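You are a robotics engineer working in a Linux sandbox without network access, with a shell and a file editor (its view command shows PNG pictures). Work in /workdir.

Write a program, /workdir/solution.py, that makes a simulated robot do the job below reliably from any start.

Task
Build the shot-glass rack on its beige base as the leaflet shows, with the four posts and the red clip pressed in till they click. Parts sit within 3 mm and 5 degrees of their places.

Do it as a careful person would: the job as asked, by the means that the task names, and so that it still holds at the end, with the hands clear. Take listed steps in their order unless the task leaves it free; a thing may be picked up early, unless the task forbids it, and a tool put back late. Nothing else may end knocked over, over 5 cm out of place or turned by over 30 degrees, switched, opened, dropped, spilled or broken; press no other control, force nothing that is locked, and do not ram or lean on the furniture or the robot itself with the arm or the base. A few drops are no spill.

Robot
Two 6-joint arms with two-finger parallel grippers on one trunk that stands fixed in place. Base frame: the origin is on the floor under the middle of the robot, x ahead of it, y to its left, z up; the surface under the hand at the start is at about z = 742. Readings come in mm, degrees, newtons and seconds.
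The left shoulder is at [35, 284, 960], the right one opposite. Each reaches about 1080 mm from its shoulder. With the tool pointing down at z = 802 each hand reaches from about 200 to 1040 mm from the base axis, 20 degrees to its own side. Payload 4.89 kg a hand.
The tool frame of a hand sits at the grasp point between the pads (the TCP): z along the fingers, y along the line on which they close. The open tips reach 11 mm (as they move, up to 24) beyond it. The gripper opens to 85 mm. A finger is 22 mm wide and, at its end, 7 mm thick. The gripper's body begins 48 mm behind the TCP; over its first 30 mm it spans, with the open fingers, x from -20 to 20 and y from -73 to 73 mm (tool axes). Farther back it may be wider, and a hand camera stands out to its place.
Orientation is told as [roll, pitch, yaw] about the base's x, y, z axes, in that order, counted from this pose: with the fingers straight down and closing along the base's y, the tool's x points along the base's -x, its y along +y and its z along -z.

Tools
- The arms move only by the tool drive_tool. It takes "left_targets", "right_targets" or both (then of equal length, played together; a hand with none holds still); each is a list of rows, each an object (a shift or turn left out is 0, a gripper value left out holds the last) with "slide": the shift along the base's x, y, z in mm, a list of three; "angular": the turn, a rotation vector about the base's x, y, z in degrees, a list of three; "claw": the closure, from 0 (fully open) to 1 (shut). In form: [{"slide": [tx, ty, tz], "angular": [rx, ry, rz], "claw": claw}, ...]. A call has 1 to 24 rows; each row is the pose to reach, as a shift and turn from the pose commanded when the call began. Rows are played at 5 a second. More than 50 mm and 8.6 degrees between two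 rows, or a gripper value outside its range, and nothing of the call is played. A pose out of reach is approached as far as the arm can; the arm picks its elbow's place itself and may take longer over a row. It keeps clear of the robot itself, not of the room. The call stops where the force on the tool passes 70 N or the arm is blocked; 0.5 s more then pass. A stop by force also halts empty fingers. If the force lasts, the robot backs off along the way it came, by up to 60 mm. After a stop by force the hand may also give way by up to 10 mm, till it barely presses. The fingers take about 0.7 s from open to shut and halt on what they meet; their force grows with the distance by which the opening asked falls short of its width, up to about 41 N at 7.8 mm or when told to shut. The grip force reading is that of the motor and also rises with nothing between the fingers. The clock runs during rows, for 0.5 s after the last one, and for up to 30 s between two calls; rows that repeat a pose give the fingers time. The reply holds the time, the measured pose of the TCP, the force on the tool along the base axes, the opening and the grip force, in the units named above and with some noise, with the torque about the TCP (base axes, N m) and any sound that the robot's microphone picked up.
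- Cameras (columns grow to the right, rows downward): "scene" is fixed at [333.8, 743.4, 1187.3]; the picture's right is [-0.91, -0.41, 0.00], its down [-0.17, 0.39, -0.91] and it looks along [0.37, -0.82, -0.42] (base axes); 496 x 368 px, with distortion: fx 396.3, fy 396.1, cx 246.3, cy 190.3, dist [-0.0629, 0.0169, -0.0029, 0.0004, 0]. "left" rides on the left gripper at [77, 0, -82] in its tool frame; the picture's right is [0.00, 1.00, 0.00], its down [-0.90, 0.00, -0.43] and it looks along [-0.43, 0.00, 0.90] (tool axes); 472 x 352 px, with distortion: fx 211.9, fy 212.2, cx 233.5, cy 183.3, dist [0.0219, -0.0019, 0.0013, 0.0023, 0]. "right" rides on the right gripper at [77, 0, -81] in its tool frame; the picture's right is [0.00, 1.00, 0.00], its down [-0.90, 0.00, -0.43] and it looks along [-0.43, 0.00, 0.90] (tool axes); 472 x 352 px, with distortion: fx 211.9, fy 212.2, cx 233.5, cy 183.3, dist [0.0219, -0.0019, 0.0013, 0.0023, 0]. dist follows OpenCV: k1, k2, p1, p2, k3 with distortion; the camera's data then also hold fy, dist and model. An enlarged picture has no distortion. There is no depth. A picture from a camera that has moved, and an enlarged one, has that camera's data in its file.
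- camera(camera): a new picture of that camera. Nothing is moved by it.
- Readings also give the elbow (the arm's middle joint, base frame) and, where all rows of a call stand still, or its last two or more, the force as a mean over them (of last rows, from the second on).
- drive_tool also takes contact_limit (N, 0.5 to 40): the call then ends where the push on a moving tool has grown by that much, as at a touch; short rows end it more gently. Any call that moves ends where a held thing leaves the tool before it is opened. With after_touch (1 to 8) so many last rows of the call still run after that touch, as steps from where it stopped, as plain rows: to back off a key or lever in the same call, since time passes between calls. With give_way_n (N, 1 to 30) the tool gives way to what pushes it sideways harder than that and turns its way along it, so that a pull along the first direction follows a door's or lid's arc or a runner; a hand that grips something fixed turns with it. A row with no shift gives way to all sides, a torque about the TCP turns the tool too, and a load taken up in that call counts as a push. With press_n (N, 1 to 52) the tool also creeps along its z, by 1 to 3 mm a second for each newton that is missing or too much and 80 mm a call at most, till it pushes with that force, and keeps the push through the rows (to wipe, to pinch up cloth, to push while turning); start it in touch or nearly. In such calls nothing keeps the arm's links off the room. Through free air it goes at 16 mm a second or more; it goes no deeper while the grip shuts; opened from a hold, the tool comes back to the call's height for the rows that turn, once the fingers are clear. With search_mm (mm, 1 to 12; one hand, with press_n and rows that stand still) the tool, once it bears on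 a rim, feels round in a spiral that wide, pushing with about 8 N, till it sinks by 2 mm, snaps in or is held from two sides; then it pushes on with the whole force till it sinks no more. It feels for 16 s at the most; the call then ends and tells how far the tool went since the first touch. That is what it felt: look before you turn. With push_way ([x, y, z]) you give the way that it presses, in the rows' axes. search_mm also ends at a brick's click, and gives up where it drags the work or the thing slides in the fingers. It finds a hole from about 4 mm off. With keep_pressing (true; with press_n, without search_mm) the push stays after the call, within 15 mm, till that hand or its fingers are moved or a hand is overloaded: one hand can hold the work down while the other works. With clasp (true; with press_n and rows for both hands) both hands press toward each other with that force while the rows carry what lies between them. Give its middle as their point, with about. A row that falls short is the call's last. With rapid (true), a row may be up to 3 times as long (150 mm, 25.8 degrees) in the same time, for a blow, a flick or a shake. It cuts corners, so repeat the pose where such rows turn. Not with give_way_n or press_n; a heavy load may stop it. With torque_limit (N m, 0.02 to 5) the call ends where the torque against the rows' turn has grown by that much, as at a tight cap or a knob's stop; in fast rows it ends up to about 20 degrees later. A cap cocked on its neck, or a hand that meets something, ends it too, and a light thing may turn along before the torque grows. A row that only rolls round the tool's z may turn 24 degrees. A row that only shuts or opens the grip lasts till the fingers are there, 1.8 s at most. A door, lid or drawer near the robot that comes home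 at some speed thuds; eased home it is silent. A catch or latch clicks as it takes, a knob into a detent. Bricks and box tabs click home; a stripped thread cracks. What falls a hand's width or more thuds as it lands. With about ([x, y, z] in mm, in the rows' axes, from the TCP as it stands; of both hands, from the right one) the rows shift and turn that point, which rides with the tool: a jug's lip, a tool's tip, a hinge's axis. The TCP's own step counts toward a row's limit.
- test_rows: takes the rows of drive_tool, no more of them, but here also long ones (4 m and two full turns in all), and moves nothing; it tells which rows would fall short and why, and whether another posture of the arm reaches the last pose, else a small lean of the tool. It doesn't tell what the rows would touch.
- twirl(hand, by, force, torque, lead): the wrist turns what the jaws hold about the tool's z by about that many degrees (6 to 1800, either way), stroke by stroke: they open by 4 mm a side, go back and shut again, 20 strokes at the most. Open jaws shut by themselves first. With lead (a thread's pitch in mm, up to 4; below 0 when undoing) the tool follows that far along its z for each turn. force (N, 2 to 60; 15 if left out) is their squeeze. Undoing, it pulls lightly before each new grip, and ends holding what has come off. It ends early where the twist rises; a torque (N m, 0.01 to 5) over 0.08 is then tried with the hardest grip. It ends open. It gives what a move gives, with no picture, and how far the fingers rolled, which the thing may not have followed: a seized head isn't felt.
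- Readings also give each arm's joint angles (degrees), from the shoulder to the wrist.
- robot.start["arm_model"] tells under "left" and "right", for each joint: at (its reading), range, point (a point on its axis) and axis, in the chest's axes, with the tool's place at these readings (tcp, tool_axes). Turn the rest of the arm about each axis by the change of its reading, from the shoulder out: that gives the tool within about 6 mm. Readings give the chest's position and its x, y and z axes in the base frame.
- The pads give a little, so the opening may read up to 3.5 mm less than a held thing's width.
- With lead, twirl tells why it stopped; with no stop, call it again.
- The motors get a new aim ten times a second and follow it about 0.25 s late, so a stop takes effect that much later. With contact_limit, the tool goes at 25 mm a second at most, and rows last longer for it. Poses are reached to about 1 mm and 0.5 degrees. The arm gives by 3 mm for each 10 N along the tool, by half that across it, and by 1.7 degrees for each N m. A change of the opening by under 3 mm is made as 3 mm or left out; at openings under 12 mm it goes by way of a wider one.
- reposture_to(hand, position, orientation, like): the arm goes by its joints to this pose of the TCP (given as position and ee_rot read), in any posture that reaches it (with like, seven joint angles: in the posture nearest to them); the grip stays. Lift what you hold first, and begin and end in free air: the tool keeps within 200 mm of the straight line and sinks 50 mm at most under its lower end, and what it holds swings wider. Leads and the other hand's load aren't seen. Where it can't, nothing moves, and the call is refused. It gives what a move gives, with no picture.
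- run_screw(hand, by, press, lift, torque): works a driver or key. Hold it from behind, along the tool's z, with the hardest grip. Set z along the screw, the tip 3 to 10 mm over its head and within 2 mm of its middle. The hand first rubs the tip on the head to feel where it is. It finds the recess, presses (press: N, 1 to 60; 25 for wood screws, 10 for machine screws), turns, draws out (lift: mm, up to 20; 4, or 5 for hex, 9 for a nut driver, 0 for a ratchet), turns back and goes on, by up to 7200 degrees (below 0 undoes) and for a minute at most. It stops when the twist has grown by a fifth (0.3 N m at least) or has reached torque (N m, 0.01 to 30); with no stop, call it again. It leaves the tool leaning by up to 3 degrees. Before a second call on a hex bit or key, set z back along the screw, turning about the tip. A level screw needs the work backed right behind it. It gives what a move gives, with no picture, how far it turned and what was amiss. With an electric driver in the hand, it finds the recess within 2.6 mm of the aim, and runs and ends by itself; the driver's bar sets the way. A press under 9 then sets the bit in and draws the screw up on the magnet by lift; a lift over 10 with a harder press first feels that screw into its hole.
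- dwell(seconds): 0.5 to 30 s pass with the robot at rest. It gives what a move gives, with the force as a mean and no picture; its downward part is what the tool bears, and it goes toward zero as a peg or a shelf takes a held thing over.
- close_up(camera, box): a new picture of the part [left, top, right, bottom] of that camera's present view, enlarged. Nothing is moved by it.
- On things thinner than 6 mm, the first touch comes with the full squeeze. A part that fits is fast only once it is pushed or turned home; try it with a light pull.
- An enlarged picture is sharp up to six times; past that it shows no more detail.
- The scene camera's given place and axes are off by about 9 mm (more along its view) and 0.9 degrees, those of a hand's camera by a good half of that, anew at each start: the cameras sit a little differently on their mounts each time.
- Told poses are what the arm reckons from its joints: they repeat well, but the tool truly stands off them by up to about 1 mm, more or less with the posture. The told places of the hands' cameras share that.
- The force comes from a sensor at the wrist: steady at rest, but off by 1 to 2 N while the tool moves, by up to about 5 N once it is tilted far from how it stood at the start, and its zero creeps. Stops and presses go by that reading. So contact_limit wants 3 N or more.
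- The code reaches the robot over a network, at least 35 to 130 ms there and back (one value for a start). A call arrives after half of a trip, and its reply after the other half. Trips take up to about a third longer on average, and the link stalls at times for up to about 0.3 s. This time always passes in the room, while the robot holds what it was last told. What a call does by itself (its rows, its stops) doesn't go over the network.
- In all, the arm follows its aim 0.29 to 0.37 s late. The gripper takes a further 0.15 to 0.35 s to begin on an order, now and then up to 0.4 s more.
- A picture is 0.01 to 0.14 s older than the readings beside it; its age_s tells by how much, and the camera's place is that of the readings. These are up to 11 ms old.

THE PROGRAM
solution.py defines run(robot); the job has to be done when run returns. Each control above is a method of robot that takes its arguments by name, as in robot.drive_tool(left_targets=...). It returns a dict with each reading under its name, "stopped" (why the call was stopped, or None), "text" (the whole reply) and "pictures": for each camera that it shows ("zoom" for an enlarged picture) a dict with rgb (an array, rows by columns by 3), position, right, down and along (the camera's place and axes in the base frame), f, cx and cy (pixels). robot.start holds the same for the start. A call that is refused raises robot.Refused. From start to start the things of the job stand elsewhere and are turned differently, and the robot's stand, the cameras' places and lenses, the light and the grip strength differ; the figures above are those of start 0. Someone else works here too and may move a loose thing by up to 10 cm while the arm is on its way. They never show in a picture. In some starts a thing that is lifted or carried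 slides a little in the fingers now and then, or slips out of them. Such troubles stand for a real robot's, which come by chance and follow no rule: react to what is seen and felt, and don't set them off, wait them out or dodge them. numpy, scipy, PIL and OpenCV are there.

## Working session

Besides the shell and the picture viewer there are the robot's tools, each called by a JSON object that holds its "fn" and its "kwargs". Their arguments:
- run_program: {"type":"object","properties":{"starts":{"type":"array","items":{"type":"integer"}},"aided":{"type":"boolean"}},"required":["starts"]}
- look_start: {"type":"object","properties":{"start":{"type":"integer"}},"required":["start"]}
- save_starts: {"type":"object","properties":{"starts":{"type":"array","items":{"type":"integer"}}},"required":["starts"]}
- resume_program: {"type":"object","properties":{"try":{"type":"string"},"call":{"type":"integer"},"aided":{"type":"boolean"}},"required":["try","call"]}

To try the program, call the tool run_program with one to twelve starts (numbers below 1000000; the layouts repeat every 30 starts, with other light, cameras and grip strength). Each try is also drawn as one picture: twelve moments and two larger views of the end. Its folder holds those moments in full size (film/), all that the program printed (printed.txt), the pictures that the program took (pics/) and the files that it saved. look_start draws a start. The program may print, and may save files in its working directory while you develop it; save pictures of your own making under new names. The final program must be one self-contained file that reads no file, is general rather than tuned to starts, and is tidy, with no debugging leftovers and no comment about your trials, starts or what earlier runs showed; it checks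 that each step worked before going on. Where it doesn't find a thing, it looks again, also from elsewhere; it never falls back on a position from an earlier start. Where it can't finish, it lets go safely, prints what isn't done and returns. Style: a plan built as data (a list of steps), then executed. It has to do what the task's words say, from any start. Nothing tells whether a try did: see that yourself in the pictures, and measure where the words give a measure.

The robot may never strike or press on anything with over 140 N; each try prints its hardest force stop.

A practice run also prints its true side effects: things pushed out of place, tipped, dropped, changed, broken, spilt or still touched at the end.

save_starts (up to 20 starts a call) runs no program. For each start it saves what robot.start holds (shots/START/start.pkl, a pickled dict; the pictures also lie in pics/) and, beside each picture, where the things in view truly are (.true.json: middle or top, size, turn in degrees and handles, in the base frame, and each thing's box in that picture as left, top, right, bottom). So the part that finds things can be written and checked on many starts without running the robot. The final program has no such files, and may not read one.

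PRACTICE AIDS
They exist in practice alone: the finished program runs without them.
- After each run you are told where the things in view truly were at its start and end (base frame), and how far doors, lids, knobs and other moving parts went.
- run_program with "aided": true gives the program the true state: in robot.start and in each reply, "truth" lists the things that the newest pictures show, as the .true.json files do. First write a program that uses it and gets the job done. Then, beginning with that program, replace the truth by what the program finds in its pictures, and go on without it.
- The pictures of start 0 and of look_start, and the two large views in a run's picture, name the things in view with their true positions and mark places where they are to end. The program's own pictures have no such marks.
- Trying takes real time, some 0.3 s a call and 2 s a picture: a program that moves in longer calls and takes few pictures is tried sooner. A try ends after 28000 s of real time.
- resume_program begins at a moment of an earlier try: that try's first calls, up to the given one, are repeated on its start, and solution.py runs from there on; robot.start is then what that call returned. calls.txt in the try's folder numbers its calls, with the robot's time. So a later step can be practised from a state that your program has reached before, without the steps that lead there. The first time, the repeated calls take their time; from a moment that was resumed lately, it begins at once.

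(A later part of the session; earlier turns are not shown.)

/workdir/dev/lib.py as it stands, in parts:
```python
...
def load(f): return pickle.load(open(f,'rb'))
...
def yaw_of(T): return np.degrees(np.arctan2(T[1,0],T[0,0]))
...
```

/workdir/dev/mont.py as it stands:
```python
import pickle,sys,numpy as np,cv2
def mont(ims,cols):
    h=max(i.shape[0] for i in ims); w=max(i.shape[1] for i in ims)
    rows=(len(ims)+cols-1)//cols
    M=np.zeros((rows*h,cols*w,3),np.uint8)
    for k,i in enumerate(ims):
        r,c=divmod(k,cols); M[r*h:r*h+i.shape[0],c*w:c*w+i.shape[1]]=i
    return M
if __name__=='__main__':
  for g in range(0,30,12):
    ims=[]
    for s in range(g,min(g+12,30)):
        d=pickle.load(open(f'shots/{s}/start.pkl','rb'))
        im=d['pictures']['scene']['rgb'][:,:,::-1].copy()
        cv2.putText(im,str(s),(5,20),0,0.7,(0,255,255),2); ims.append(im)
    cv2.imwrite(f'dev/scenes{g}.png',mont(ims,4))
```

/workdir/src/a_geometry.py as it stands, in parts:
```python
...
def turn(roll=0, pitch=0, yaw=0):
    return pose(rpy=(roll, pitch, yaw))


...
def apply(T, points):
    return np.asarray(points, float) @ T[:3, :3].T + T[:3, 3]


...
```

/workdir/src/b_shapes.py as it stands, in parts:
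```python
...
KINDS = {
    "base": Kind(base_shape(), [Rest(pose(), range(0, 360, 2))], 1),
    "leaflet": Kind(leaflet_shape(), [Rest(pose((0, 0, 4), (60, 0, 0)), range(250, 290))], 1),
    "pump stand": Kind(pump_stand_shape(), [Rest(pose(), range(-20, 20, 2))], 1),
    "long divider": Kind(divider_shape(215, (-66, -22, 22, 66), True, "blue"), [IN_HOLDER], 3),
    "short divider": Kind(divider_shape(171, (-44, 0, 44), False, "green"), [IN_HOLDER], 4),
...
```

```bash
cd /workdir && cat src/f_builder.py src/g_plan.py
```

```text
# ---------------------------------------------------------------- keeping track

TABLE_HEIGHT = 741.5
WORK_AREA = (330, -620), (1000, 660)
STATIONS = [((540, 390), (540, -130)), ((790, 390), (790, -130)),
            ((790, 130), (790, -390)), ((540, 130), (540, -390))]
STATION_SHIFTS = [(0, 0), (-90, 80), (-50, -80)]


class Surveyor(Hands):
    """Keeps track of the rack and of the loose things, and moves the hands among them."""

    def __init__(self, robot):
        super().__init__(robot)
        self.table = TABLE_HEIGHT
        self.rack = None
        self.loose = []
        self.ruled_out = []
        self.shifts = itertools.cycle(STATION_SHIFTS)

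    @property
    def things(self):
        return (self.rack.pieces if self.rack else []) + self.loose

    def room(self, arm, T):
        """How far the hand and its load would be from everything else at this pose."""
        other = self.other(arm)
        obstacles = [(t.shape, t.pose) for t in self.things] + other.solids(other.tool)
        return min(shape.clearance(at, *obstacle) for shape, at in arm.solids(T) for obstacle in obstacles)

    def travel(self, arm, goal):
        """Goes up, across at the lowest height that clears everything, and down to the goal."""
        for height in self.table + np.array([140, 170, 200, 250, 320]):
            start, end = (arm.within_reach(raised(T, max(0, height - T[2, 3]))) for T in (arm.tool, goal))
            if all(self.room(arm, T) > 20 for T in arm.path(start, end, 16)[:-1]):
                break
        for T in (start, end, goal):
            if np.abs(difference(T, arm.tool)).max() > 2:
                self.move({arm: T})

    def make_way(self, arm):
        other = self.other(arm)
        self.travel(other, other.home)

    def scan(self):
        """Pictures of the whole work area from above, from other places each time."""
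        views = []
        for places in np.add(STATIONS, next(self.shifts)):
            self.move({arm: arm.within_reach(tool_pose((x, y, self.table + 300)))
                       for arm, (x, y) in zip(self.arms, places)})
            for arm, (x, y) in zip(self.arms, places):
                patch = np.add((x, y, self.table), [(-135, -150, 0), (-135, 150, 0), (160, 0, 0)])
                for view in (self.view(arm), self.close_view(arm, patch)):
                    view.hands += arm.solids(arm.tool)[1:]
                    views.append(view)
        return views

    def look_around(self, arm, point):
        """Pictures of a place from three sides."""
        views = []
        self.make_way(arm)
        for yaw, pitch in ((-90, 18), (0, -25), (70, 10)):
            self.travel(arm, arm.within_reach(tool_pose(point, pitch, yaw * arm.side) @ pose((-17, 0, -200))))
            views.append(self.view(arm))
        self.travel(arm, arm.home)
        return views

    def find_rack(self, top):
        if self.rack:
            found = best_of(map(top.confirm, [self.rack, *top.find_near(self.rack, 44, 2)]))
            if found.quality < 0.3:
                raise Trouble("the rack is not to be seen")
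            self.rack = found
            return
        guesses = top.guesses(Thing("base", pose()), range(0, 360, 2), 1)
        if not guesses:
            raise Trouble("the base is not to be seen")
        views = [view for arm in self.arms for view in self.look_around(arm, guesses[0].middle)]
        self.rack = calibrate(self.arms, views, guesses[0])
        self.table = self.rack.pose[2, 3]

    def survey(self, step):
        """Finds everything anew; a part that was lost is also looked for from close by."""
        views = self.scan()
        self.find_rack(TopView(views, self.table, *WORK_AREA))
        top = TopView(views, self.table, *WORK_AREA)
        found = [top.confirm(thing) for thing in [*self.loose, *filter(None, [self.lost])]]
        self.loose = []
        self.accept(top.find("leaflet", [self.rack]))
        taken = [self.rack, *self.loose]
        found += [thing for kind in list(KINDS)[2:] for thing in top.find(kind, taken)]
        holder = best_of(thing for thing in found if thing.kind == "post holder")
        if holder:
            found += [top.confirm(Thing("post", holder.pose @ hole)) for hole in HOLDER_HOLES]
        self.accept(found + [top.confirm(Thing(step.kind, self.rack.pose @ step.seat))])
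        if self.lost:
            self.find_lost()

    def find_lost(self):
        """Looks closely at where the lost part was, for a part that lies in an unusual way."""
        kind, point = self.lost.kind, np.r_[self.lost.middle[:2], self.table + 30]
        arm = min(self.arms, key=lambda arm: norm(arm.shoulder - point))
        top = TopView(self.look_around(arm, point), self.table, point[:2] - 90, point[:2] + 90)
        for thing in [t for t in self.loose if t.kind == kind and norm(t.middle - point) < 130]:
            if fit(thing, top.views, others=[t for t in self.things if t is not thing]).quality < 0.45:
                self.loose.remove(thing)
        fallen = self.missing(kind) and top.find_fallen(kind, self.things)
        if fallen and fallen.quality > 0.35:
            self.lost = fallen
            self.loose.append(fallen)

    def missing(self, kind):
        known = self.things + [arm.load for arm in self.arms if arm.load]
        return KINDS[kind].count - sum(thing.kind == kind for thing in known)

    def accept(self, found):
        """Takes the clearest of the things found, as far as they are missing and fit in."""
        def trust(thing):
            misses = sum(t.kind == thing.kind and norm(t.middle - thing.middle) < 8 for t in self.ruled_out)
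            return thing.quality * 0.6 ** misses

        for thing in sorted(found, key=trust, reverse=True):
            if self.missing(thing.kind) and thing.quality > 0.2 and not any(map(thing.overlaps, self.things)):
                self.loose.append(thing)

    def rack_views(self, arm, part):
        """Both hands' views of a part at the rack, which is found anew and ties them together."""
        own, side = (self.close_view(eye, part.corners(50)) for eye in (arm, self.other(arm)))
        rack = fit(self.rack, [own], others=[part])
        seen = fit(rack, [side], NEARLY, [part])
        if min(rack.quality, seen.quality) < 0.4:
            raise Trouble("the rack is not where it was")
        self.rack = rack
        side.shift = rack.pose @ inv(seen.pose)
        return [own, side]

    def measure_load(self, arm, views):
        """Finds how the load sits in the jaws."""
        seen = search(arm.held, views, IN_JAWS, self.rack.pieces, arm.tool[:3, :3], SLIDES, 0.55)
        if seen.quality < 0.3:
            raise Trouble(f"the {seen.kind} is not to be seen in the jaws")
        arm.load = seen.moved(inv(arm.tool))


# ---------------------------------------------------------------- handling parts

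HOVER = 14
SEATED = 2.5
EASY, HARD = 5, 18
ATTEMPTS = 10


class Builder(Surveyor):
    """Takes the parts to their seats."""

    trouble = "a part does not go home"
    balked = False

    def pick(self, thing, hold):
        arm = hold.arm
        self.make_way(arm)
        self.travel(arm, backed(hold.part @ hold.tool, LOOK_BACK))
        self.set_jaws(arm, hold.opening)
        self.loose.remove(thing)
        self.lost = thing
        view = self.close_view(arm, thing.corners(30 if thing.shape.radius > 50 else 15))
        heading = turn(yaw=np.degrees(np.arctan2(arm.tool[1, 0], arm.tool[0, 0])))[:3, :3]
        part = search(Thing(thing.kind, hold.part), [view], ON_TABLE, self.things, heading, SHIFTS, 0.4)
        if part.quality < 0.3:
            self.ruled_out.append(thing)
            raise Trouble(f"the {thing.kind} is not where it was")
        self.take(arm, part, hold.grasp, hold.tool)
        self.lost = None
        self.move({arm: raised(arm.tool, LOOK_BACK)})

    def take(self, arm, part, grasp, approach):
        """Goes in along the fingers and grips."""
        goal = part.pose @ approach
        self.move({arm: backed(goal, 45)})
        self.balked = self.feel(arm, goal) > 3
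        if self.balked:
            raise Trouble(f"the fingers met something on their way to the {part.kind}")
        miss = apply(inv(arm.tool), goal[:3, 3]) * (1, 0, 1)
        self.set_jaws(arm, 0)
        if not max(1, grasp.width - 4) < arm.gap < grasp.width + 2:
            raise Trouble(f"the jaws did not close on the {part.kind}")
        arm.load, arm.grasp = Thing(part.kind, pose(miss) @ inv(grasp.pose)), grasp

    def let_go(self, arm, distance):
        arm.load = None
        self.set_jaws(arm, arm.gap + 12)
        self.move({arm: backed(arm.tool, distance)})

    def prop_up(self, thing):
        """Pushes a leaning divider's foot toward what it leans on, so that its top stands proud."""
        foot, top = sorted(apply(thing.pose, [(0, 0, 0), (0, 0, 50)]), key=lambda end: end[2])
        way, run = unit((top - foot) * (1, 1, 0)), norm((top - foot)[:2])
        tips = np.r_[(foot - 15.5 * way)[:2], max(foot[2] - 4, self.table + 1.5)]
        heading = np.degrees(np.arctan2(way[1], way[0]))
        tools = [backed(tool_pose(tips, 0, heading + half), fingertip(0)) for half in (0, 180)]
        arm, tool = min(itertools.product(self.arms, tools), key=lambda option: strain(*option))
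        self.make_way(arm)
        self.set_jaws(arm, 0)
        self.travel(arm, raised(tool, 55))
        if self.feel(arm, tool) < 3:
            self.feel(arm, pose((run - 9) * way) @ arm.tool, stride=2)
            self.move({arm: pose(-3 * way) @ arm.tool})
        self.move({arm: raised(arm.tool, LOOK_BACK)})
        self.loose.remove(thing)
        self.lost = thing
        self.find_lost()

    def drag(self, drag):
        """Draws a hemmed-in part into the open under the shut fingertips."""
        arm, self.balked = drag.arm, False
        self.make_way(arm)
        self.set_jaws(arm, 0)
        self.travel(arm, raised(drag.tool, 15))
        if self.feel(arm, raised(drag.tool, -5), 3, stride=2) > 1.5:
            goal = pose(drag.stroke) @ arm.tool
            self.play({arm: arm.path(arm.tool, goal, 18) + [goal] * 2}, press_n=4, push_way=[0, 0, -1])
        self.move({arm: raised(arm.tool, LOOK_BACK)})

    def put_down(self, arm):
        """Sets the load down on the nearest free patch of the table."""
        lowest = min(apply(T, shape.skin)[:, 2].min() for shape, T in arm.solids(arm.home))
        places = itertools.product(range(400, 801, 40), arm.side * np.arange(-100, 501, 40))
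        tools = [raised(tool_pose((x, y, arm.home[2, 3])), self.table - lowest) for x, y in places]
        self.make_way(arm)
        tool = min(tools, key=lambda T: strain(arm, T) - self.room(arm, T))
        self.travel(arm, raised(tool, 30))
        self.feel(arm, raised(tool, -10), 4)
        self.lost = arm.held
        self.let_go(arm, LOOK_BACK)

    def hand_over(self, step):
        giver, taker = step.giver, step.taker
        self.make_way(giver)
        self.travel(giver, step.offered)
        self.set_jaws(taker, step.taking.opening)
        self.move({taker: backed(step.taken, 110)})
        self.measure_load(giver, [self.close_view(arm, giver.held.corners(25)) for arm in self.arms])
        part = giver.held.pose @ step.giving.pose @ inv(step.offered) @ step.taken @ inv(step.taking.pose)
        self.take(taker, Thing(giver.load.kind, part), step.taking, step.taking.pose)
        self.let_go(giver, 80)

    def line_up(self, arm, seat, height):
        """Brings the load over its seat, by sight; gives the tool's pose for the seated part."""
        for _ in range(4):
            self.measure_load(arm, self.rack_views(arm, arm.held))
            goal = self.rack.pose @ seat @ inv(arm.load.pose)
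            miss = np.abs(difference(raised(goal, height), arm.tool))
            if miss[:3].max() < 4 and miss[3:].max() < 2:
                break
            self.move({arm: raised(goal, height)})
        return goal

    def insert(self, arm, seat, step):
        """Lowers the load into its seat, easing it past what it catches on."""
        for tries_left in (2, 1, 0):
            goal = self.line_up(arm, seat, step.depth + HOVER)
            self.move({arm: raised(goal, step.depth + 4)})
            self.feel(arm, raised(goal, -2), 6)
            note('left', difference(goal, arm.tool))
            if arm.tool[2, 3] - goal[2, 3] > SEATED:
                self.press(arm, 5, sway=1.5, rows=18)
                note('swayed', difference(goal, arm.tool))
            if arm.tool[2, 3] - goal[2, 3] < (SEATED if tries_left else step.depth / 2):
                return
            self.move({arm: raised(goal, step.depth + HOVER)})
        raise Trouble(f"the {step.kind} does not go into its seat")

    def press_home(self, arm, part):
        """Presses on top of the part with the shut fingertips, until it clicks."""
        tool = arm.tool.copy()
        tool[:3, 3] = apply(part.pose, (0, 0, part.shape.high[2])) - fingertip(0) * tool[:3, 2]
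        self.set_jaws(arm, 0)
        self.move({arm: raised(tool, 10)})
        self.feel(arm, raised(tool, -4))
        for force in (30, 52, 52):
            if not self.clicked:
                self.press(arm, force)
        note('clicked', self.clicked, difference(tool, arm.tool))
        self.move({arm: raised(tool, 50)})

    def seated_part(self, arm, seat, kind):
        """The part as it is seen at its seat, and how far its ends are from their places."""
        views = self.rack_views(arm, Thing(kind, self.rack.pose @ seat))
        wanted = Thing(kind, self.rack.pose @ seat)
        axes = (wanted.pose @ FLIP)[:3, :3]
        seen = search(wanted, views, IN_JAWS, self.rack.pieces, axes, SLIDES_UP, 0.5)
        if seen.quality < 0.35:
            raise Trouble(f"the {kind} is not to be seen in its seat")
        note('seated', seen.quality, norm(seen.ends - wanted.ends, axis=1).max(), difference(inv(wanted.pose) @ seen.pose, np.eye(4)))
        return seen, norm(seen.ends - wanted.ends, axis=1).max()

    def place(self, route, step):
        """Puts the load into its seat; tells whether it is home."""
        arm, seat = route.place.arm, inv(self.rack.pose) @ route.place.part
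        self.make_way(arm)
        self.travel(arm, raised(route.place.part @ inv(arm.load.pose), step.depth + HOVER))
        self.move({self.other(arm): route.lookout})
        self.insert(arm, seat, step)
        self.lost = arm.held
        self.let_go(arm, 50)
        part, miss = self.seated_part(arm, seat, step.kind)
        if step.clicks and miss < 6:
            self.press_home(arm, part)
        if self.clicked if step.clicks else miss < SEATED:
            return True
        self.lost = part
        self.loose.append(part)
        return False

    def choose(self, step):
        """The best route to the seat, or a drag that frees a part for it; or None.

        A part that has gone astray is taken first, then one that the growing rack would hem in.
        """
        seat = Thing(step.kind, self.rack.pose @ step.seat)
        planner = Planner(self.arms, seat, self.rack, self.loose, self.table)
        for arm in self.arms:
            if arm.load:
                return planner.onward(arm, arm.grasp)
        parts = [thing for thing in self.loose if thing.kind == step.kind]
        astray = [thing for thing in parts if thing is self.lost or thing.clearance(seat) < 2]
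        near = [t for t in parts if self.rack.shape.distance(apply(inv(self.rack.pose), [t.middle]))[0] < 80]
        routes = {thing: planner.route(thing) for thing in astray or parts}
        near.sort(key=lambda thing: -routes[thing].cost if routes.get(thing) else -np.inf)
        for group in [astray] if astray else [*([thing] for thing in near), parts]:
            best = cheapest(routes[thing] for thing in group)
            if best and self.balked:
                best = best._replace(cost=best.cost + 10)
            if not best or best.cost > EASY + PASSING_COST * len(best.passings):
                best = cheapest([best, *(drag for thing in group for drag in planner.drags(thing))])
            if best and best.cost < HARD:
                break
        return best

    def fit_part(self, step):
        route = self.choose(step)
        if self.lost in self.loose and self.lost.leans and not (route and route.cost < 15):
            self.prop_up(self.lost)
            return False
        if not route:
            raise Trouble(f"no {step.kind} is found that the hands can take to its seat")
        if isinstance(route, Drag):
            self.drag(route)
            self.withdraw()
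            self.survey(step)
            return False
        if route.pick:
            self.pick(route.thing, route.pick)
        for passing_step in route.passings:
            self.hand_over(passing_step)
        return self.place(route, step)

    def withdraw(self):
        """Takes the hands home; an empty one first lets go of whatever it may touch."""
        for arm in self.arms:
            if not arm.load and self.room(arm, arm.tool) < 25:
                self.let_go(arm, 50)
        for arm in sorted(self.arms, key=lambda arm: -arm.tool[2, 3]):
            self.travel(arm, arm.home)
            if not arm.load:
                self.set_jaws(arm, 85)

    def free_hands(self):
        self.withdraw()
        for arm in self.arms:
            if arm.load:
                self.put_down(arm)
                self.travel(arm, arm.home)

    def carry_out(self, step):
        """Tries a step until it is done, looking at everything anew after each trouble."""
        upset, self.clicked, done = not self.rack, False, False
        for attempt in range(ATTEMPTS):
            try:
                if upset:
                    self.free_hands() if attempt % 3 == 0 else self.withdraw()
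                    self.survey(step)
                upset = False
                done = self.fit_part(step)
            except (Trouble, self.robot.Refused) as trouble:
                note("TROUBLE", trouble)
                upset, self.trouble = True, trouble
            if done or step.clicks and self.clicked:
                self.rack.riders += (Thing(step.kind, step.seat),)
                self.lost = None
                return True
        return False

    def finish(self):
        """Leaves both hands empty and clear of the work; tells whether that worked."""
        for _ in range(3):
            try:
                self.free_hands()
                return True
            except (Trouble, self.robot.Refused) as trouble:
                self.trouble = trouble
        return False


# ---------------------------------------------------------------- the plan

# The seat is in the base's frame; depth is how far the part slides into it.
Step = namedtuple("Step", "kind seat depth clicks")
PLAN = [
    *(Step("long divider", pose((0, y, 6)), 36, False) for y in (0, 44, -44)),
    *(Step("short divider", pose((x, 0, 6), (0, 0, 90)), 50, False) for x in (-22, 22, -66, 66)),
    Step("clip", pose((0, -102, 20)), 13, True),
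    *(Step("post", pose((x, y, 30)), 12, True) for x, y in CORNERS),
    *(Step("long rail", pose((0, y, 82)), 19, False) for y in (95.2, -95.2)),
    *(Step("short rail", pose((x, 0, 82), (0, 0, 90)), 19, False) for x in (117.4, -117.4)),
]


def run(robot):
    builder = Builder(robot)
    undone = list(itertools.dropwhile(builder.carry_out, PLAN))
    if undone:
        print(f"Stopped because {builder.trouble}. Not fitted:", ", ".join(step.kind for step in undone))
    if not builder.finish():
        print(f"The hands are not clear, because {builder.trouble}.")
```

```bash
cd /workdir && cat dev/debug.py dev/lib.py dev/t4.py dev/t9.py dev/lg.sh dev/tr.sh dev/getknown.py; ls dev runs; nproc; free -g
```

```text
# ================= DEBUG (dev only)
import pickle, sys, traceback, time, os
np.set_printoptions(precision=1, suppress=True, linewidth=200)
_log = open('log.txt', 'w'); _S = dict(t=0, n=0, pics=[], depth=0, truth={}, calls=0)
def _f(x): return '%.2f' % x if isinstance(x, (float, np.floating)) else str(x)
def note(*a): _log.write('%5.0f #%d ' % (_S['t'], _S['calls']) + ' '.join(map(_f, a)) + '\n'); _log.flush()
def _draw(view, things, others=(), sc=1.5):
    im = cv2.resize(np.clip(255*(view.image.clip(0)/255)**.8, 0, 255).astype(np.uint8)[:, :, ::-1], None, fx=sc, fy=sc, interpolation=cv2.INTER_CUBIC)
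    for t in things:
        m = Edges([view], t, others, 2.5)
        if not m.enough: continue
        for p, s in zip(view.project(m.points)[0], m.nearest(0)[1]):
            cv2.circle(im, tuple(np.round(((p+.5)*sc-.5)*16).astype(int)), 16, (0, int(255*s), int(255*(1-s))), -1, cv2.LINE_AA, 4)
    return im
def _pack(view): return dict(pic=view.pic, hand=view.arm.name, gap=view.gap0, err=view.arm.mount_error, shift=view.shift, other=view.other0)
_fit = fit; _search = search
def fit(thing, views, freedom=ON_TABLE, others=(), axes=np.eye(3)):
    return _rec(_fit(thing, views, freedom, others, axes), thing, views, freedom, others, axes)
def search(thing, views, freedom, others, axes, *a):
    return _rec(_search(thing, views, freedom, others, axes, *a), thing, views, freedom, others, axes)
def _rec(r, thing, views, freedom, others, axes):
    names = [f.name for f in traceback.extract_stack()][:-2] + ['']
    if not {'confirm', 'calibrate', 'sight_base', 'survey', 'search', 'find_fallen'} & set(names):
        _S['n'] += 1; os.makedirs('fits', exist_ok=True)
        d = np.r_[(r.middle - thing.middle) @ axes, difference(r.pose, thing.pose)[3:] @ axes]
        note('  fit%03d' % _S['n'], names[-2], thing.kind, 'q', r.quality, d)
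        if thing.kind != 'base' or r.quality < .5:
            im = np.hstack([cv2.resize(_draw(v, [r], others), (708, 528)) for v in views[:2]]); cv2.putText(im, '%s %.2f' % (names[-2], r.quality), (60, 16), 0, .6, (0, 255, 255))
            cv2.imwrite('fits/%03d.jpg' % _S['n'], im)
            pickle.dump(dict(views=[_pack(v) for v in views], kind=thing.kind, pose=thing.pose, out=r.pose, freedom=freedom, axes=axes,
                         others=[(t.kind, t.pose) for t in others], who=names[-2], riders=[(t.kind, t.pose) for t in thing.riders]), open('fits/%03d.pkl' % _S['n'], 'wb'))
    return r
_vi = View.__init__
def _view_init(self, picture, arm, other):
    _vi(self, picture, arm, other); self.pic = picture; self.gap0 = arm.gap; self.other0 = (other.gap, other.tool)
View.__init__ = _view_init
_scan = Builder.scan
def _scan2(self):
    _S['truth'] = {}; views = _scan(self); _S['views'] = views; return views
Builder.scan = _scan2
_la = Builder.look_around
def _la2(self, arm, point):
    if self.rack: _S['truth'] = {}
    _S['point'] = point; _S['around'] = _la(self, arm, point); return _S['around']
Builder.look_around = _la2
_pr = Planner.route
def _route(self, thing, *a):
    r = _pr(self, thing, *a)
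    if not r or r.cost > 4:
        sl = lambda h: np.degrees(np.arccos(np.clip(-(h.part @ h.tool)[2, 2], -1, 1)))
        note('  route', *a, thing.kind, thing.middle, thing.quality, r and '%.1f %s%.0f w%d open%d %s %s%.0f' % (r.cost, r.pick.arm.name, sl(r.pick), r.pick.grasp.width, r.pick.opening, '>' * len(r.passings), r.place.arm.name, sl(r.place)))
    return r
Planner.route = _route
class _Robot:
    def __init__(s, r): s.r = r; s.start = r.start; s.Refused = r.Refused
    def __getattr__(s, k):
        def call(**a):
            r = getattr(s.r, k)(**a); _S['calls'] += 1; _S['t'] = r.get('t', _S['t'])
            for t in r.get('truth') or []: _S['truth'][t['name'], tuple(t['centre'])] = t
            if k == 'drive_tool':
                extra = [l for l in r['text'].split('\n') if not l.startswith(('t:', 'left_', 'right_', 'chest', 'left joints', 'right joints'))]
                opts = {n: v for n, v in a.items() if 'targets' not in n and n != 'push_way'}
                h = 'left' if 'left_targets' in a else 'right'; rows = a[h + '_targets']
                if extra or opts or 'claw' in rows[0] and rows[0]['claw'] == 1:
                    note('   ', h[0].upper(), opts, 'claw' in rows[0] and rows[0]['claw'] or '', 'gap', r[h + '_finger_gap'], 'F', r[h + '_force'], 'z', r[h + '_position'][2], ' | '.join(extra).replace('the force on the tool changed by as much as was asked; the commanded pose now lies on the row\'s line, as far along as the tool got', 'touch'))
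            return r
        return call
def _wrap(name):
    f = getattr(Builder, name)
    def g(self, *a, **k):
        note(name, *[getattr(x, 'kind', None) or getattr(x, 'name', None) or '' for x in a])
        try: r = f(self, *a, **k)
        except Trouble as e: raise
        if name == 'find_lost':
            note('lost', self.lost.kind, self.lost in self.loose, self.lost.middle, self.lost.quality, self.lost.pose[2, :3], [(t['centre'], t.get('tilt'), t['yaw']) for t in _S['truth'].values() if norm(np.array(t['centre']) - self.lost.middle) < 45])
            _S['fl'] = _S.get('fl', -1) + 1
            pickle.dump(dict(views=[_pack(v) for v in _S['around']], truth=list(_S['truth'].values()), start=_S['start'], table=self.table, point=_S['point'], lost=(self.lost.kind, self.lost.pose), known=[(t.kind, t.pose) for t in self.things if t is not self.lost]), open('lost%d.pkl' % _S['fl'], 'wb'))
        if name == 'survey':
            note('base', self.rack.pose[:3, 3], self.rack.quality, ' '.join('%s%s %.0f (%.0f %.0f);' % (t.kind[0], t.kind.split()[-1][:3], 100 * t.quality, *t.middle[:2]) for t in sorted(self.loose, key=lambda t: t.kind)))
            _S['sv'] = _S.get('sv', -1) + 1
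            pickle.dump(dict(views=[_pack(v) for v in _S['views']], truth=list(_S['truth'].values()), start=_S['start'], seated=[(t.kind, t.pose) for t in self.rack.riders], known=[(t.kind, t.pose) for t in self.things]), open('scan%d.pkl' % _S['sv'], 'wb'))
        return r
    setattr(Builder, name, g)
for _n in ('survey', 'pick', 'hand_over', 'place', 'prop_up', 'drag', 'put_down', 'find_lost'): _wrap(_n)
_run = run
def run(robot):
    _S['start'] = dict(robot.start); t0 = time.time()
    try: _run(_Robot(robot))
    except Exception: note(traceback.format_exc()); print(traceback.format_exc()[-600:])
    note('end; real', time.time() - t0, 'cpu', time.process_time())
import os; os.environ['OMP_NUM_THREADS']=os.environ['OPENBLAS_NUM_THREADS']='1'
import sys,pickle,time,types,glob; sys.path.insert(0,'/workdir/dev')
for f in sorted(glob.glob('/workdir/src/[a-y]_*.py')): exec(compile(open(f).read(),f,'exec'))
from mont import mont
np.set_printoptions(precision=2,suppress=True,linewidth=160)
def load(f): return pickle.load(open(f,'rb'))
def fake_arm(start,hand,gap=85):
    a=types.SimpleNamespace(gap=gap,name=hand,mount_error=np.eye(4));p=start['pictures'][hand]
    tool=pose(start[hand+'_position'],start[hand+'_ee_rot'])@turn(0,180)
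    a.mount=inv(tool)@told_pose(p);a.white=white_of(p);return a
def draw(view,things,sc=1.5,others=(),win=.8):
    im=cv2.resize(np.clip(255*(view.image.clip(0)/255)**.8,0,255).astype(np.uint8)[:,:,::-1],None,fx=sc,fy=sc,interpolation=cv2.INTER_CUBIC)
    for t in things:
        m=Edges([view],t,others,2.5)
        if not m.enough: continue
        for p,s in zip(view.project(m.points)[0],m.nearest(0)[1]):
            cv2.circle(im,tuple(np.round(((p+.5)*sc-.5)*16).astype(int)),14,(0,int(255*s),int(255*(1-s))),-1,cv2.LINE_AA,4)
    return im
def yaw_of(T): return np.degrees(np.arctan2(T[1,0],T[0,0]))
def unpack(v,start):
    a=fake_arm(start,v['hand'],v['gap']);a.mount_error=v['err']
    w=View(v['pic'],a,types.SimpleNamespace(gap=v['other'][0],tool=v['other'][1]));w.shift=v['shift'];return w
def run_dir(tag): return sorted(glob.glob(f'/workdir/runs/{tag}*'))[-1]
def get_fit(tag,n):
    r=run_dir(tag);d=load(f'{r}/fits/{n:03d}.pkl');st=load(f'{r}/scan0.pkl')['start']
    d['V']=[unpack(v,st) for v in d['views']];d['O']=[Thing(*o) for o in d['others']];d['T']=Thing(d['kind'],d['pose'],1,[Thing(*o) for o in d.get('riders',[])]);return d
def get_scan(tag,n):
    d=load(f'{run_dir(tag)}/scan{n}.pkl');d['V']=[unpack(v,d['start']) for v in d['views']];d['K']=[Thing(*o) for o in d['known']];return d
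def note(*a): pass
def grid(ims,cols=2,size=(708,528),out='/tmp/a.png'):
    ims=[cv2.resize(i,size) for i in ims];ims+=[ims[0]*0]*(-len(ims)%cols)
    cv2.imwrite(out,np.vstack([np.hstack(ims[k:k+cols]) for k in range(0,len(ims),cols)]))
from sv import *
from multiprocessing import Pool
def one(s):
    t0=time.time();d,sv,zv,B=survey(s);out=[]
    b=Builder(types.SimpleNamespace(start=d['start'])); b.rack=B; b.table=B.pose[2,3]; b.scan=lambda:sv+zv; b.survey(PLAN[0]); known=b.things
    out.append(f'{s} {round(time.time()-t0)}s base {b.rack.quality:.2f} '+'; '.join(k[:7]+' '+' '.join('%.0f'%(100*t.quality) for t in b.loose if t.kind==k) for k in list(KINDS)[1:]))
    pickle.dump([(t.kind,t.pose) for t in known],open(f'dev/known{s}.pkl','wb'))
    for t in d['truth']:
        e=min(norm(x.middle-t['centre']) for x in known)
        if e>3.5 and 'base' not in t['name']: out.append(f"   miss {t['name']} {t['centre']} {e:.1f}")
    return '\n'.join(out)
with Pool(2) as p: print('\n'.join(p.map(one,list(map(int,sys.argv[1:])))))
from lib import *
from t17 import desc
from multiprocessing import Pool
def one(s):
    st=load(f'shots/{s}/start.pkl');b=Builder(types.SimpleNamespace(start=st))
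    K=[Thing(k,T) for k,T in load(f'dev/known{s}.pkl')];b.rack=K.pop(0);b.loose=K;b.table=b.rack.pose[2,3];t0=time.time();line=[]
    for step in PLAN:
        for k in range(4):
            r=b.choose(step)
            if not isinstance(r,Drag): break
            t=min(K,key=lambda t:norm(t.middle[:2]-r.tool[:2,3]));rolls=t.kind=='post' and abs(unit(r.stroke)@t.pose[:3,2])<.5
            line.append('DRAG %s %.1f %s %s'%(t.kind,r.cost,('roll' if rolls else 'slide')+'%.0f'%norm(r.stroke),t.middle[:2].round()))
            K[K.index(t)]=t.moved(pose(r.stroke*(.5 if rolls else 1)))
        if isinstance(r,Drag): line.append('ENDLESS');break
        if not r or r.cost-4*len(r.passings)>4.5: line.append(step.kind[:7]+' '+desc(r))
        if r: K.remove(r.thing)
        b.rack.riders+=(Thing(step.kind,step.seat),)
    return f'{s} {time.time()-t0:.0f}s '+'; '.join(line)
if __name__=='__main__':
  with Pool(2) as p: print('\n'.join(p.map(one,list(map(int,sys.argv[1:])),1)))
#!/bin/bash
# lg.sh run_start from to [width]
awk -v a=$2 -v b=$3 '{n=substr($2,2)+0; if(n>=a && n<=b) print}' /workdir/runs/$1/log.txt | grep -v "rack_views base q 0.[6-9]" | cut -c1-${4:-200}
#!/bin/bash
# tr.sh runtag : troubles per start
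for d in /workdir/runs/$1_start*; do echo "== $(basename $d) $(tail -1 $d/log.txt)"; grep -E "TROUBLE|left the tool|thud|Error|GAVE|swayed|clicked False" $d/log.txt | cut -c1-${2:-130} | head -${3:-9}; done
import glob,pickle,re,os
for f in sorted(glob.glob('/workdir/runs/*_start*/scan0.pkl')):
    run,s=map(int,re.search(r'runs/(\d+)_start(\d+)',f).groups())
    if run>=13 or (run==12 and not os.path.exists(f'/workdir/dev/known{s%30}.pkl')):
        pickle.dump(pickle.load(open(f,'rb'))['known'],open(f'/workdir/dev/known{s%30}.pkl','wb'))
print(sorted(int(re.search(r'known(\d+)',f).group(1)) for f in glob.glob('/workdir/dev/known*.pkl')))
dev:
base.py
build.sh
cal0.pkl
debug.py
geo.py
getknown.py
known0.pkl
known1.pkl
known12.pkl
known14.pkl
known16.pkl
known17.pkl
known18.pkl
known19.pkl
known2.pkl
known3.pkl
known4.pkl
known5.pkl
known6.pkl
known7.pkl
known8.pkl
known9.pkl
lg.sh
lib.py
m.py
m3.py
m4.py
m5.py
measure1.py
measure2.py
mem.py
mont.py
plane.py
rect.py
scenes0.png
scenes12.png
scenes24.png
sf.py
sub.py
survey.py
sv.py
t1.py
t10.py
t11.py
t12.py
t13.py
t14.py
t15.py
t16.py
t17.py
t18.py
t2.py
t3.py
t4.py
t5.py
t6.py
t7.py
t8.py
t9.py
tr.sh
v.png
v2.png
v3.png
vs.py

runs:
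002_start1
004_start0
005_start0
006_start1
006_start2
006_start3
007_start0
008_start0
008_start1
008_start2
008_start3
008_start4
008_start5
008_start6
008_start7
008_start8
008_start9
009_start0
010_start0
010_start1
010_start2
010_start3
011_start2
011_start3
011_start4
011_start5
011_start6
011_start7
011_start8
011_start9
012_start10
012_start11
012_start12
012_start13
012_start14
012_start15
012_start16
012_start17
012_start18
012_start19
012_start20
012_start21
013_start12
013_start14
013_start16
013_start17
013_start19
013_start3
013_start4
013_start8
014_start10
014_start11
014_start13
014_start15
014_start17
014_start18
014_start19
014_start2
2
               total        used        free      shared  buff/cache   available
Mem:               3           0           3           0           0           3
Swap:              0           0           0
```

View /workdir/dev/scenes12.png

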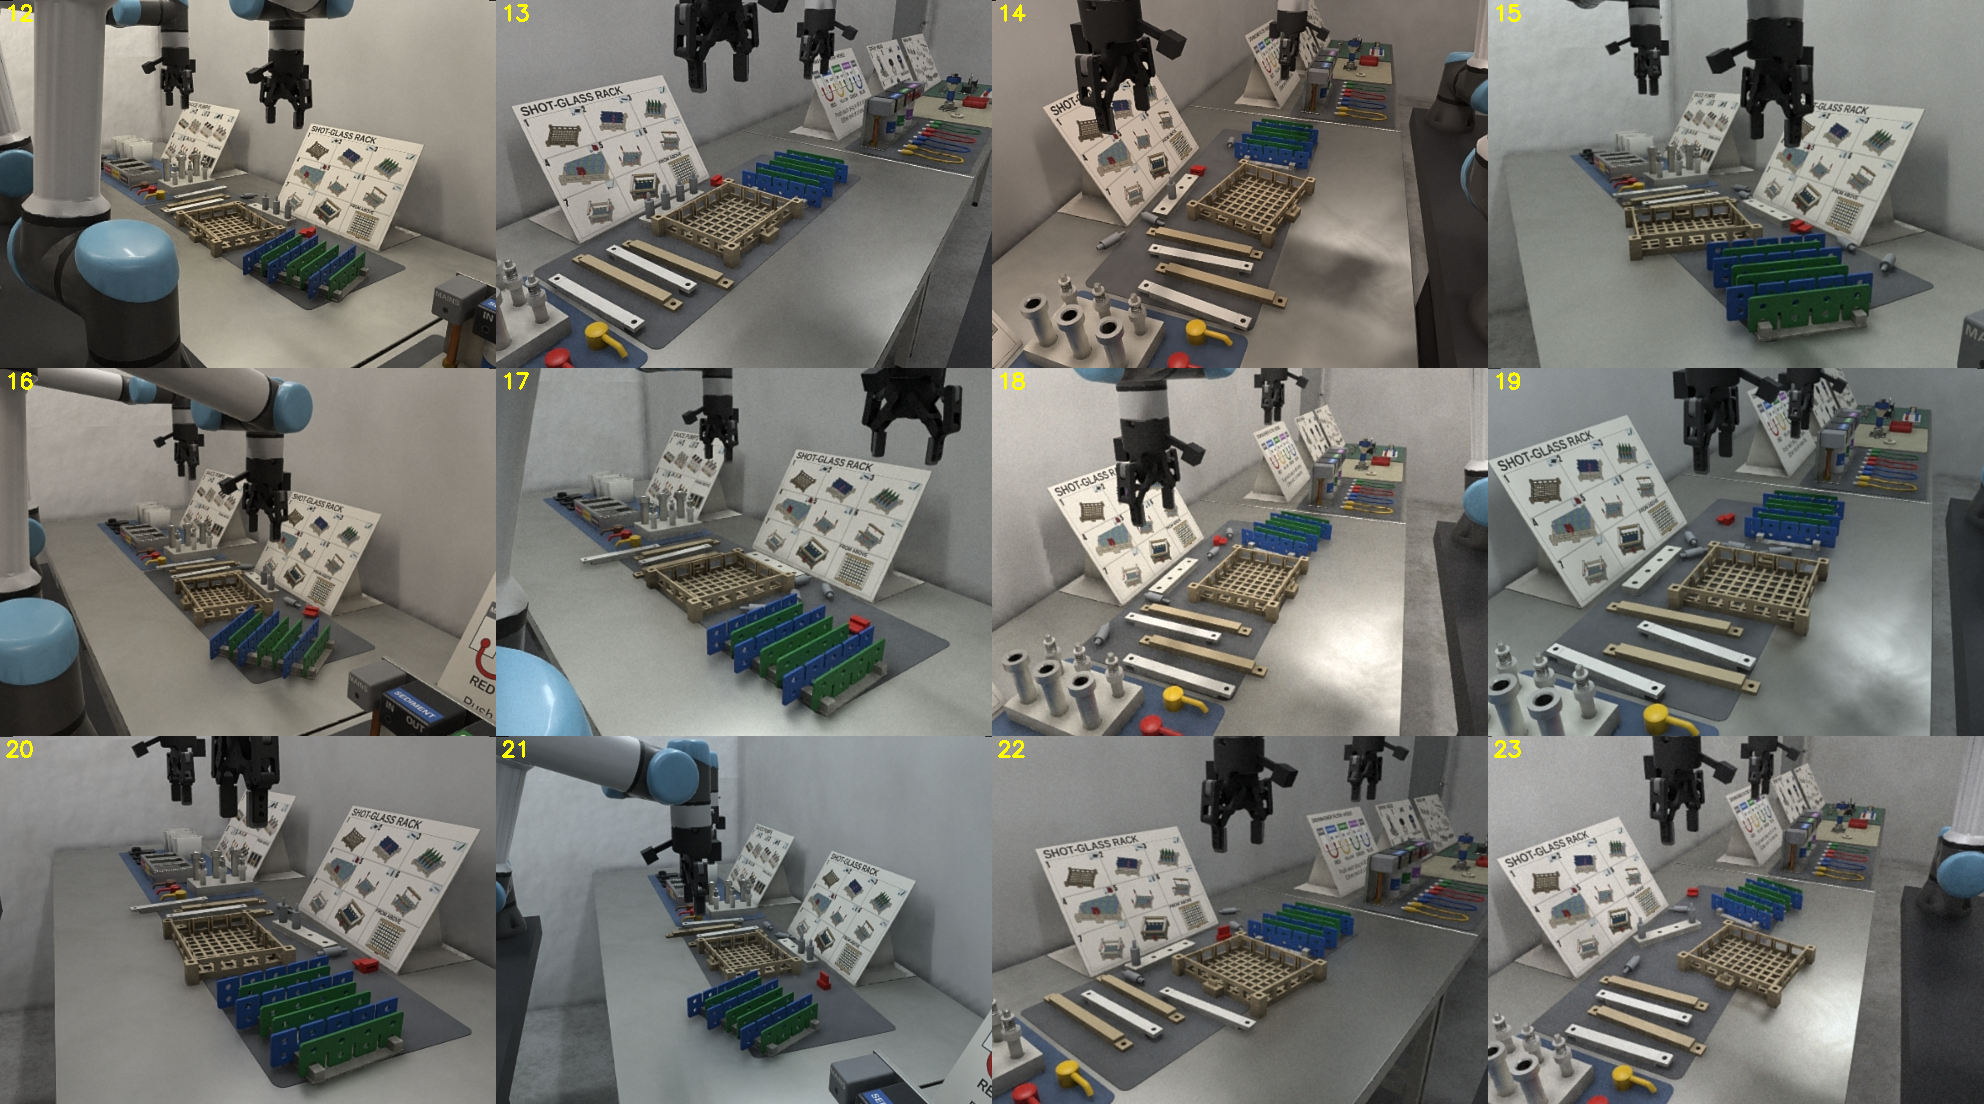

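```bash
cd /workdir && python3 - <<'E'
import json,glob,numpy as np
from collections import defaultdict
for s in range(30):
    T={}
    for f in glob.glob(f'shots/{s}/pics/*.true.json'):
        d=json.load(open(f))
        for t in (d if isinstance(d,list) else d.get('things',d)):
            T[t['name'],tuple(t['centre'])]=t
    if s==0:
        for t in T.values(): print({k:v for k,v in t.items() if k!='box'})
    P=np.array([t['centre'] for t in T.values()])
    print(s,len(T),'x',P[:,0].min().round(),P[:,0].max().round(),'y',P[:,1].min().round(),P[:,1].max().round())
E
cat dev/sv.py
```

```text
{'name': 'glass rack base', 'centre': [663.0, -22.0, 762.0], 'size': [256.0, 218.0, 42.0], 'yaw': -83.0, 'tilt': 0, 'foot_top_z': [741.0, 783.0]}
{'name': 'long divider', 'centre': [627.0, -228.0, 771.0], 'size': [215.0, 4.0, 50.0], 'yaw': 21.0, 'tilt': 0, 'foot_top_z': [746.0, 796.0]}
{'name': 'long divider', 'centre': [651.0, -291.0, 771.0], 'size': [215.0, 4.0, 50.0], 'yaw': 21.0, 'tilt': 0, 'foot_top_z': [746.0, 796.0]}
{'name': 'long divider', 'centre': [687.0, -386.0, 771.0], 'size': [215.0, 4.0, 50.0], 'yaw': 21.0, 'tilt': 0, 'foot_top_z': [746.0, 796.0]}
{'name': 'short divider', 'centre': [639.0, -259.0, 771.0], 'size': [171.0, 4.0, 50.0], 'yaw': 21.0, 'tilt': 0, 'foot_top_z': [746.0, 796.0]}
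{'name': 'short divider', 'centre': [663.0, -323.0, 771.0], 'size': [171.0, 4.0, 50.0], 'yaw': 21.0, 'tilt': 0, 'foot_top_z': [746.0, 796.0]}
{'name': 'short divider', 'centre': [675.0, -355.0, 771.0], 'size': [171.0, 4.0, 50.0], 'yaw': 21.0, 'tilt': 0, 'foot_top_z': [746.0, 796.0]}
{'name': 'short divider', 'centre': [699.0, -418.0, 771.0], 'size': [171.0, 4.0, 50.0], 'yaw': 21.0, 'tilt': 0, 'foot_top_z': [746.0, 796.0]}
{'name': 'long rail', 'centre': [684.0, 162.0, 749.0], 'size': [256.0, 22.0, 16.0], 'yaw': -6.0, 'tilt': 0, 'foot_top_z': [741.0, 757.0]}
{'name': 'short rail', 'centre': [630.0, 237.0, 749.0], 'size': [212.0, 22.0, 16.0], 'yaw': -3.0, 'tilt': 0, 'foot_top_z': [741.0, 757.0]}
{'name': 'long rail', 'centre': [716.0, 283.0, 749.0], 'size': [256.0, 22.0, 16.0], 'yaw': 0.0, 'tilt': 0, 'foot_top_z': [741.0, 757.0]}
{'name': 'short rail', 'centre': [639.0, 341.0, 749.0], 'size': [212.0, 22.0, 16.0], 'yaw': 1.0, 'tilt': 0, 'foot_top_z': [741.0, 757.0]}
{'name': 'corner post', 'centre': [848.0, 84.0, 783.0], 'size': [20.0, 20.0, 71.0], 'yaw': -91.0, 'tilt': 0, 'foot_top_z': [747.0, 818.0]}
{'name': 'corner post', 'centre': [847.0, 34.0, 783.0], 'size': [20.0, 20.0, 71.0], 'yaw': -91.0, 'tilt': 0, 'foot_top_z': [747.0, 818.0]}
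{'name': 'corner post', 'centre': [855.0, 216.0, 751.0], 'size': [20.0, 20.0, 71.0], 'yaw': 62.0, 'tilt': 90, 'foot_top_z': [741.0, 761.0]}
{'name': 'corner post', 'centre': [846.0, -66.0, 783.0], 'size': [20.0, 20.0, 71.0], 'yaw': -91.0, 'tilt': 0, 'foot_top_z': [747.0, 818.0]}
0 16 x 627.0 855.0 y -418.0 341.0
1 16 x 510.0 765.0 y -423.0 324.0
2 16 x 543.0 813.0 y -263.0 469.0
3 16 x 502.0 749.0 y -404.0 328.0
4 16 x 593.0 855.0 y -327.0 435.0
5 16 x 619.0 893.0 y -477.0 287.0
6 16 x 521.0 745.0 y -390.0 356.0
7 16 x 503.0 830.0 y -386.0 331.0
8 16 x 519.0 761.0 y -312.0 457.0
9 16 x 502.0 751.0 y -408.0 336.0
10 16 x 608.0 856.0 y -338.0 378.0
11 16 x 551.0 818.0 y -370.0 387.0
12 16 x 536.0 789.0 y -307.0 439.0
13 16 x 618.0 791.0 y -327.0 391.0
14 16 x 542.0 799.0 y -275.0 484.0
15 16 x 576.0 849.0 y -379.0 389.0
16 16 x 502.0 782.0 y -264.0 477.0
17 16 x 468.0 747.0 y -260.0 466.0
18 16 x 563.0 809.0 y -462.0 286.0
19 16 x 516.0 736.0 y -459.0 279.0
20 16 x 594.0 864.0 y -367.0 381.0
21 16 x 612.0 912.0 y -290.0 436.0
22 16 x 610.0 932.0 y -459.0 237.0
23 16 x 512.0 799.0 y -416.0 329.0
24 16 x 585.0 826.0 y -273.0 477.0
25 16 x 509.0 761.0 y -277.0 427.0
26 16 x 603.0 867.0 y -348.0 382.0
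27 16 x 564.0 882.0 y -334.0 380.0
28 16 x 569.0 803.0 y -357.0 393.0
29 16 x 688.0 919.0 y -236.0 483.0
from lib import *
def survey(s,verbose=False):
    d=load(sorted(glob.glob(f'runs/008_start{s}/survey.pkl'))[-1]);arms={h:Arm(h,d['start']) for h in('left','right')}
    V=[(tag,h,View(p,arms[h],types.SimpleNamespace(gap=85,tool=pose((0,0,3000))))) for tag,h,p,_ in d['out']];sv=[v for t,h,v in V if t=='survey'];zv=[v for t,h,v in V if t=='zoom'];cv=[v for t,h,v in V if t=='cal']
    top=TopView(sv,741.5,(400,-300),(880,300));g=top.guesses(Thing('base',pose()),range(0,360,2),1)
    B=calibrate(list(arms.values()),cv,g[0])
    if verbose: print('base',B.pose[:3,3],yaw_of(B.pose),[np.mean([fit(Thing('base',B.pose@turn(yaw=e)),v).quality for v in cv]).round(2) for e in(0,180)],[(t['centre'],t['yaw']) for t in d['truth'] if 'base' in t['name']])
    d['arms']=list(arms.values());d['cv']=cv
    return d,sv,zv,B
def show(v,sc=1): return draw(v,[],sc)
```

```bash
cd /workdir && cat > dev/t20.py <<'E'
from lib import *
import re
rest=KINDS['leaflet'].rests[0].pose
for f in sorted(glob.glob('runs/01[234]_start*/scan0.pkl')):
    tag=f.split('/')[1]; out=[]
    for g in sorted(glob.glob(f'runs/{tag}/scan*.pkl')):
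        d=load(g); K=dict(d['known'])
        if 'leaflet' not in K: out.append('none'); continue
        B=K['leaflet']@inv(rest)@turn(yaw=90)
        if g==f:
            P=apply(inv(B),[t['centre'] for t in d['truth']])
            ps=apply(inv(B),K['pump stand'][:3,3])[:2].round() if 'pump stand' in K else None
            out.append(f'x {P[:,0].min():.0f} {P[:,0].max():.0f} y {P[:,1].min():.0f} {P[:,1].max():.0f} ps {ps}')
        out.append('(%.0f %.0f %.1f)'%(*B[:2,3],yaw_of(B)))
    print(tag,*out)
E
python3 dev/t20.py; grep -m3 "touch" runs/014_start2/log.txt | cut -c1-250; ls runs/*/scan*.pkl | wc -l; du -sh runs; df -h /workdir | tail -1
```

```text
012_start12 x -259 -1 y -283 462 ps [-111.  579.] (794 -21 0.8) (794 -18 0.4) (795 -17 0.2) (794 -21 0.8) (795 -17 0.0) (795 -17 0.3)
012_start14 x -256 1 y -384 375 ps [-121.  496.] (800 110 0.3) (800 106 0.7) (799 110 0.4) (800 108 0.4) (801 109 -0.1) (800 111 -0.0)
012_start16 x -291 -9 y -382 359 ps [-114.  488.] (792 119 0.2) (793 121 -0.1) (793 120 0.1) (793 119 -0.1) (793 119 -0.1) (793 119 -0.1) (792 119 0.0) (793 121 -0.1)
012_start17 x -326 -44 y -381 344 ps [-119.  484.] (792 120 -0.3) (792 120 -0.3) (792 118 -0.2) (793 119 -0.1) (792 120 -0.3) (792 119 -0.2) (792 121 -0.2) (795 117 0.1)
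012_start18 x -282 -31 y -377 371 ps [ 84. 577.] (842 -84 0.4) (841 -84 0.2) (842 -83 0.6) (844 -82 -0.3) (845 -83 -0.1)
012_start19 x -272 -54 y -403 340 ps [-136.  464.] (795 -66 -2.1)
013_start12 x -260 -3 y -286 459 ps [-115.  577.] (795 -19 0.6) (795 -16 0.3) (795 -17 0.2)
013_start14 x -255 1 y -383 376 ps [ -79. -690.] (800 110 0.5) (803 109 0.2)
013_start16 x -290 -11 y -383 358 ps [-118.  487.] (793 119 -0.1) (793 121 -0.3)
013_start17 x -325 -45 y -380 345 ps [-117.  485.] (792 120 -0.2) (792 120 -0.3) (793 119 -0.1) (792 119 -0.3) (792 120 -0.3) (792 119 -0.3) (792 119 -0.3) (794 117 -0.0) (791 120 -0.4)
013_start19 x -274 -56 y -400 342 ps [-134.  466.] (796 -67 -1.8) (796 -66 -1.8) (796 -66 -1.9) (796 -67 -1.7) (796 -65 -1.8)
013_start3 x -291 -45 y -373 359 ps [-119.  484.] (794 -31 -0.1)
013_start4 x -301 -39 y -395 366 ps [-120.  488.] (894 68 -0.1) (884 70 0.0) (894 68 -0.2) (892 66 -0.5) (881 68 -1.0) (893 67 0.2) (892 71 -0.6) (890 70 -1.0)
013_start8 x -273 -31 y -384 385 ps [-117.  485.] (792 72 0.1) (792 71 -0.2) (792 70 0.1)
014_start10 x -235 14 y -360 356 ps [-116.  484.] (843 22 0.1) (831 18 -0.3) (842 22 0.0) (843 22 0.0)
014_start11 x -290 -26 y -393 365 ps [-119.  483.] (843 21 -0.3) (842 21 -0.8) (842 22 -0.8) (843 21 -0.3) (844 21 -0.3) (843 21 -0.3) (834 18 -0.3) (844 21 -0.3) (843 21 -0.3) (842 22 -0.9) (844 21 -0.3) (843 21 -0.3)
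014_start13 x -226 -51 y -400 318 ps [-109.  429.] (841 76 0.9)
014_start15 x -266 4 y -400 368 ps [-120.  481.] (842 19 -0.6) (843 16 0.1) (843 18 -0.7) (842 19 -0.7) (832 19 -0.2) (844 18 -0.4) (844 18 -0.5) (840 13 0.1) (843 16 0.2) (843 18 -0.4)
014_start17 x -326 -44 y -383 343 ps [-120.  484.] (792 121 -0.5) (791 121 -0.3) (792 119 -0.2) (792 119 -0.3)
014_start18 x -281 -35 y -379 369 ps [ 79. 577.] (844 -83 -0.0) (845 -81 -0.3) (843 -217 -0.4)
014_start19 x -274 -56 y -396 345 ps [-129.  469.] (794 -69 -1.3) (795 -65 -1.9) (796 -67 -1.8)
014_start2 x -259 11 y -396 336 ps [-126.  474.] (803 133 0.1) (803 129 1.1) (803 131 0.3) (804 134 0.1) (803 133 0.1) (803 131 0.3)
  105 #55     L {'contact_limit': 6}  gap 4.00 F [0.1, 0.0, -0.2] z 802.50 stopped in row 12 (left hand): touch
  138 #77     L {'contact_limit': 6}  gap 4.00 F [0.0, -0.1, 0.0] z 802.50 stopped in row 12 (left hand): touch
  174 #99     R {'contact_limit': 6}  gap 4.00 F [0.5, 0.2, 0.6] z 802.40 stopped in row 12 (right hand): touch
147
4.8G	runs
/dev/vda        252G  6.2G   75G   8% /
```

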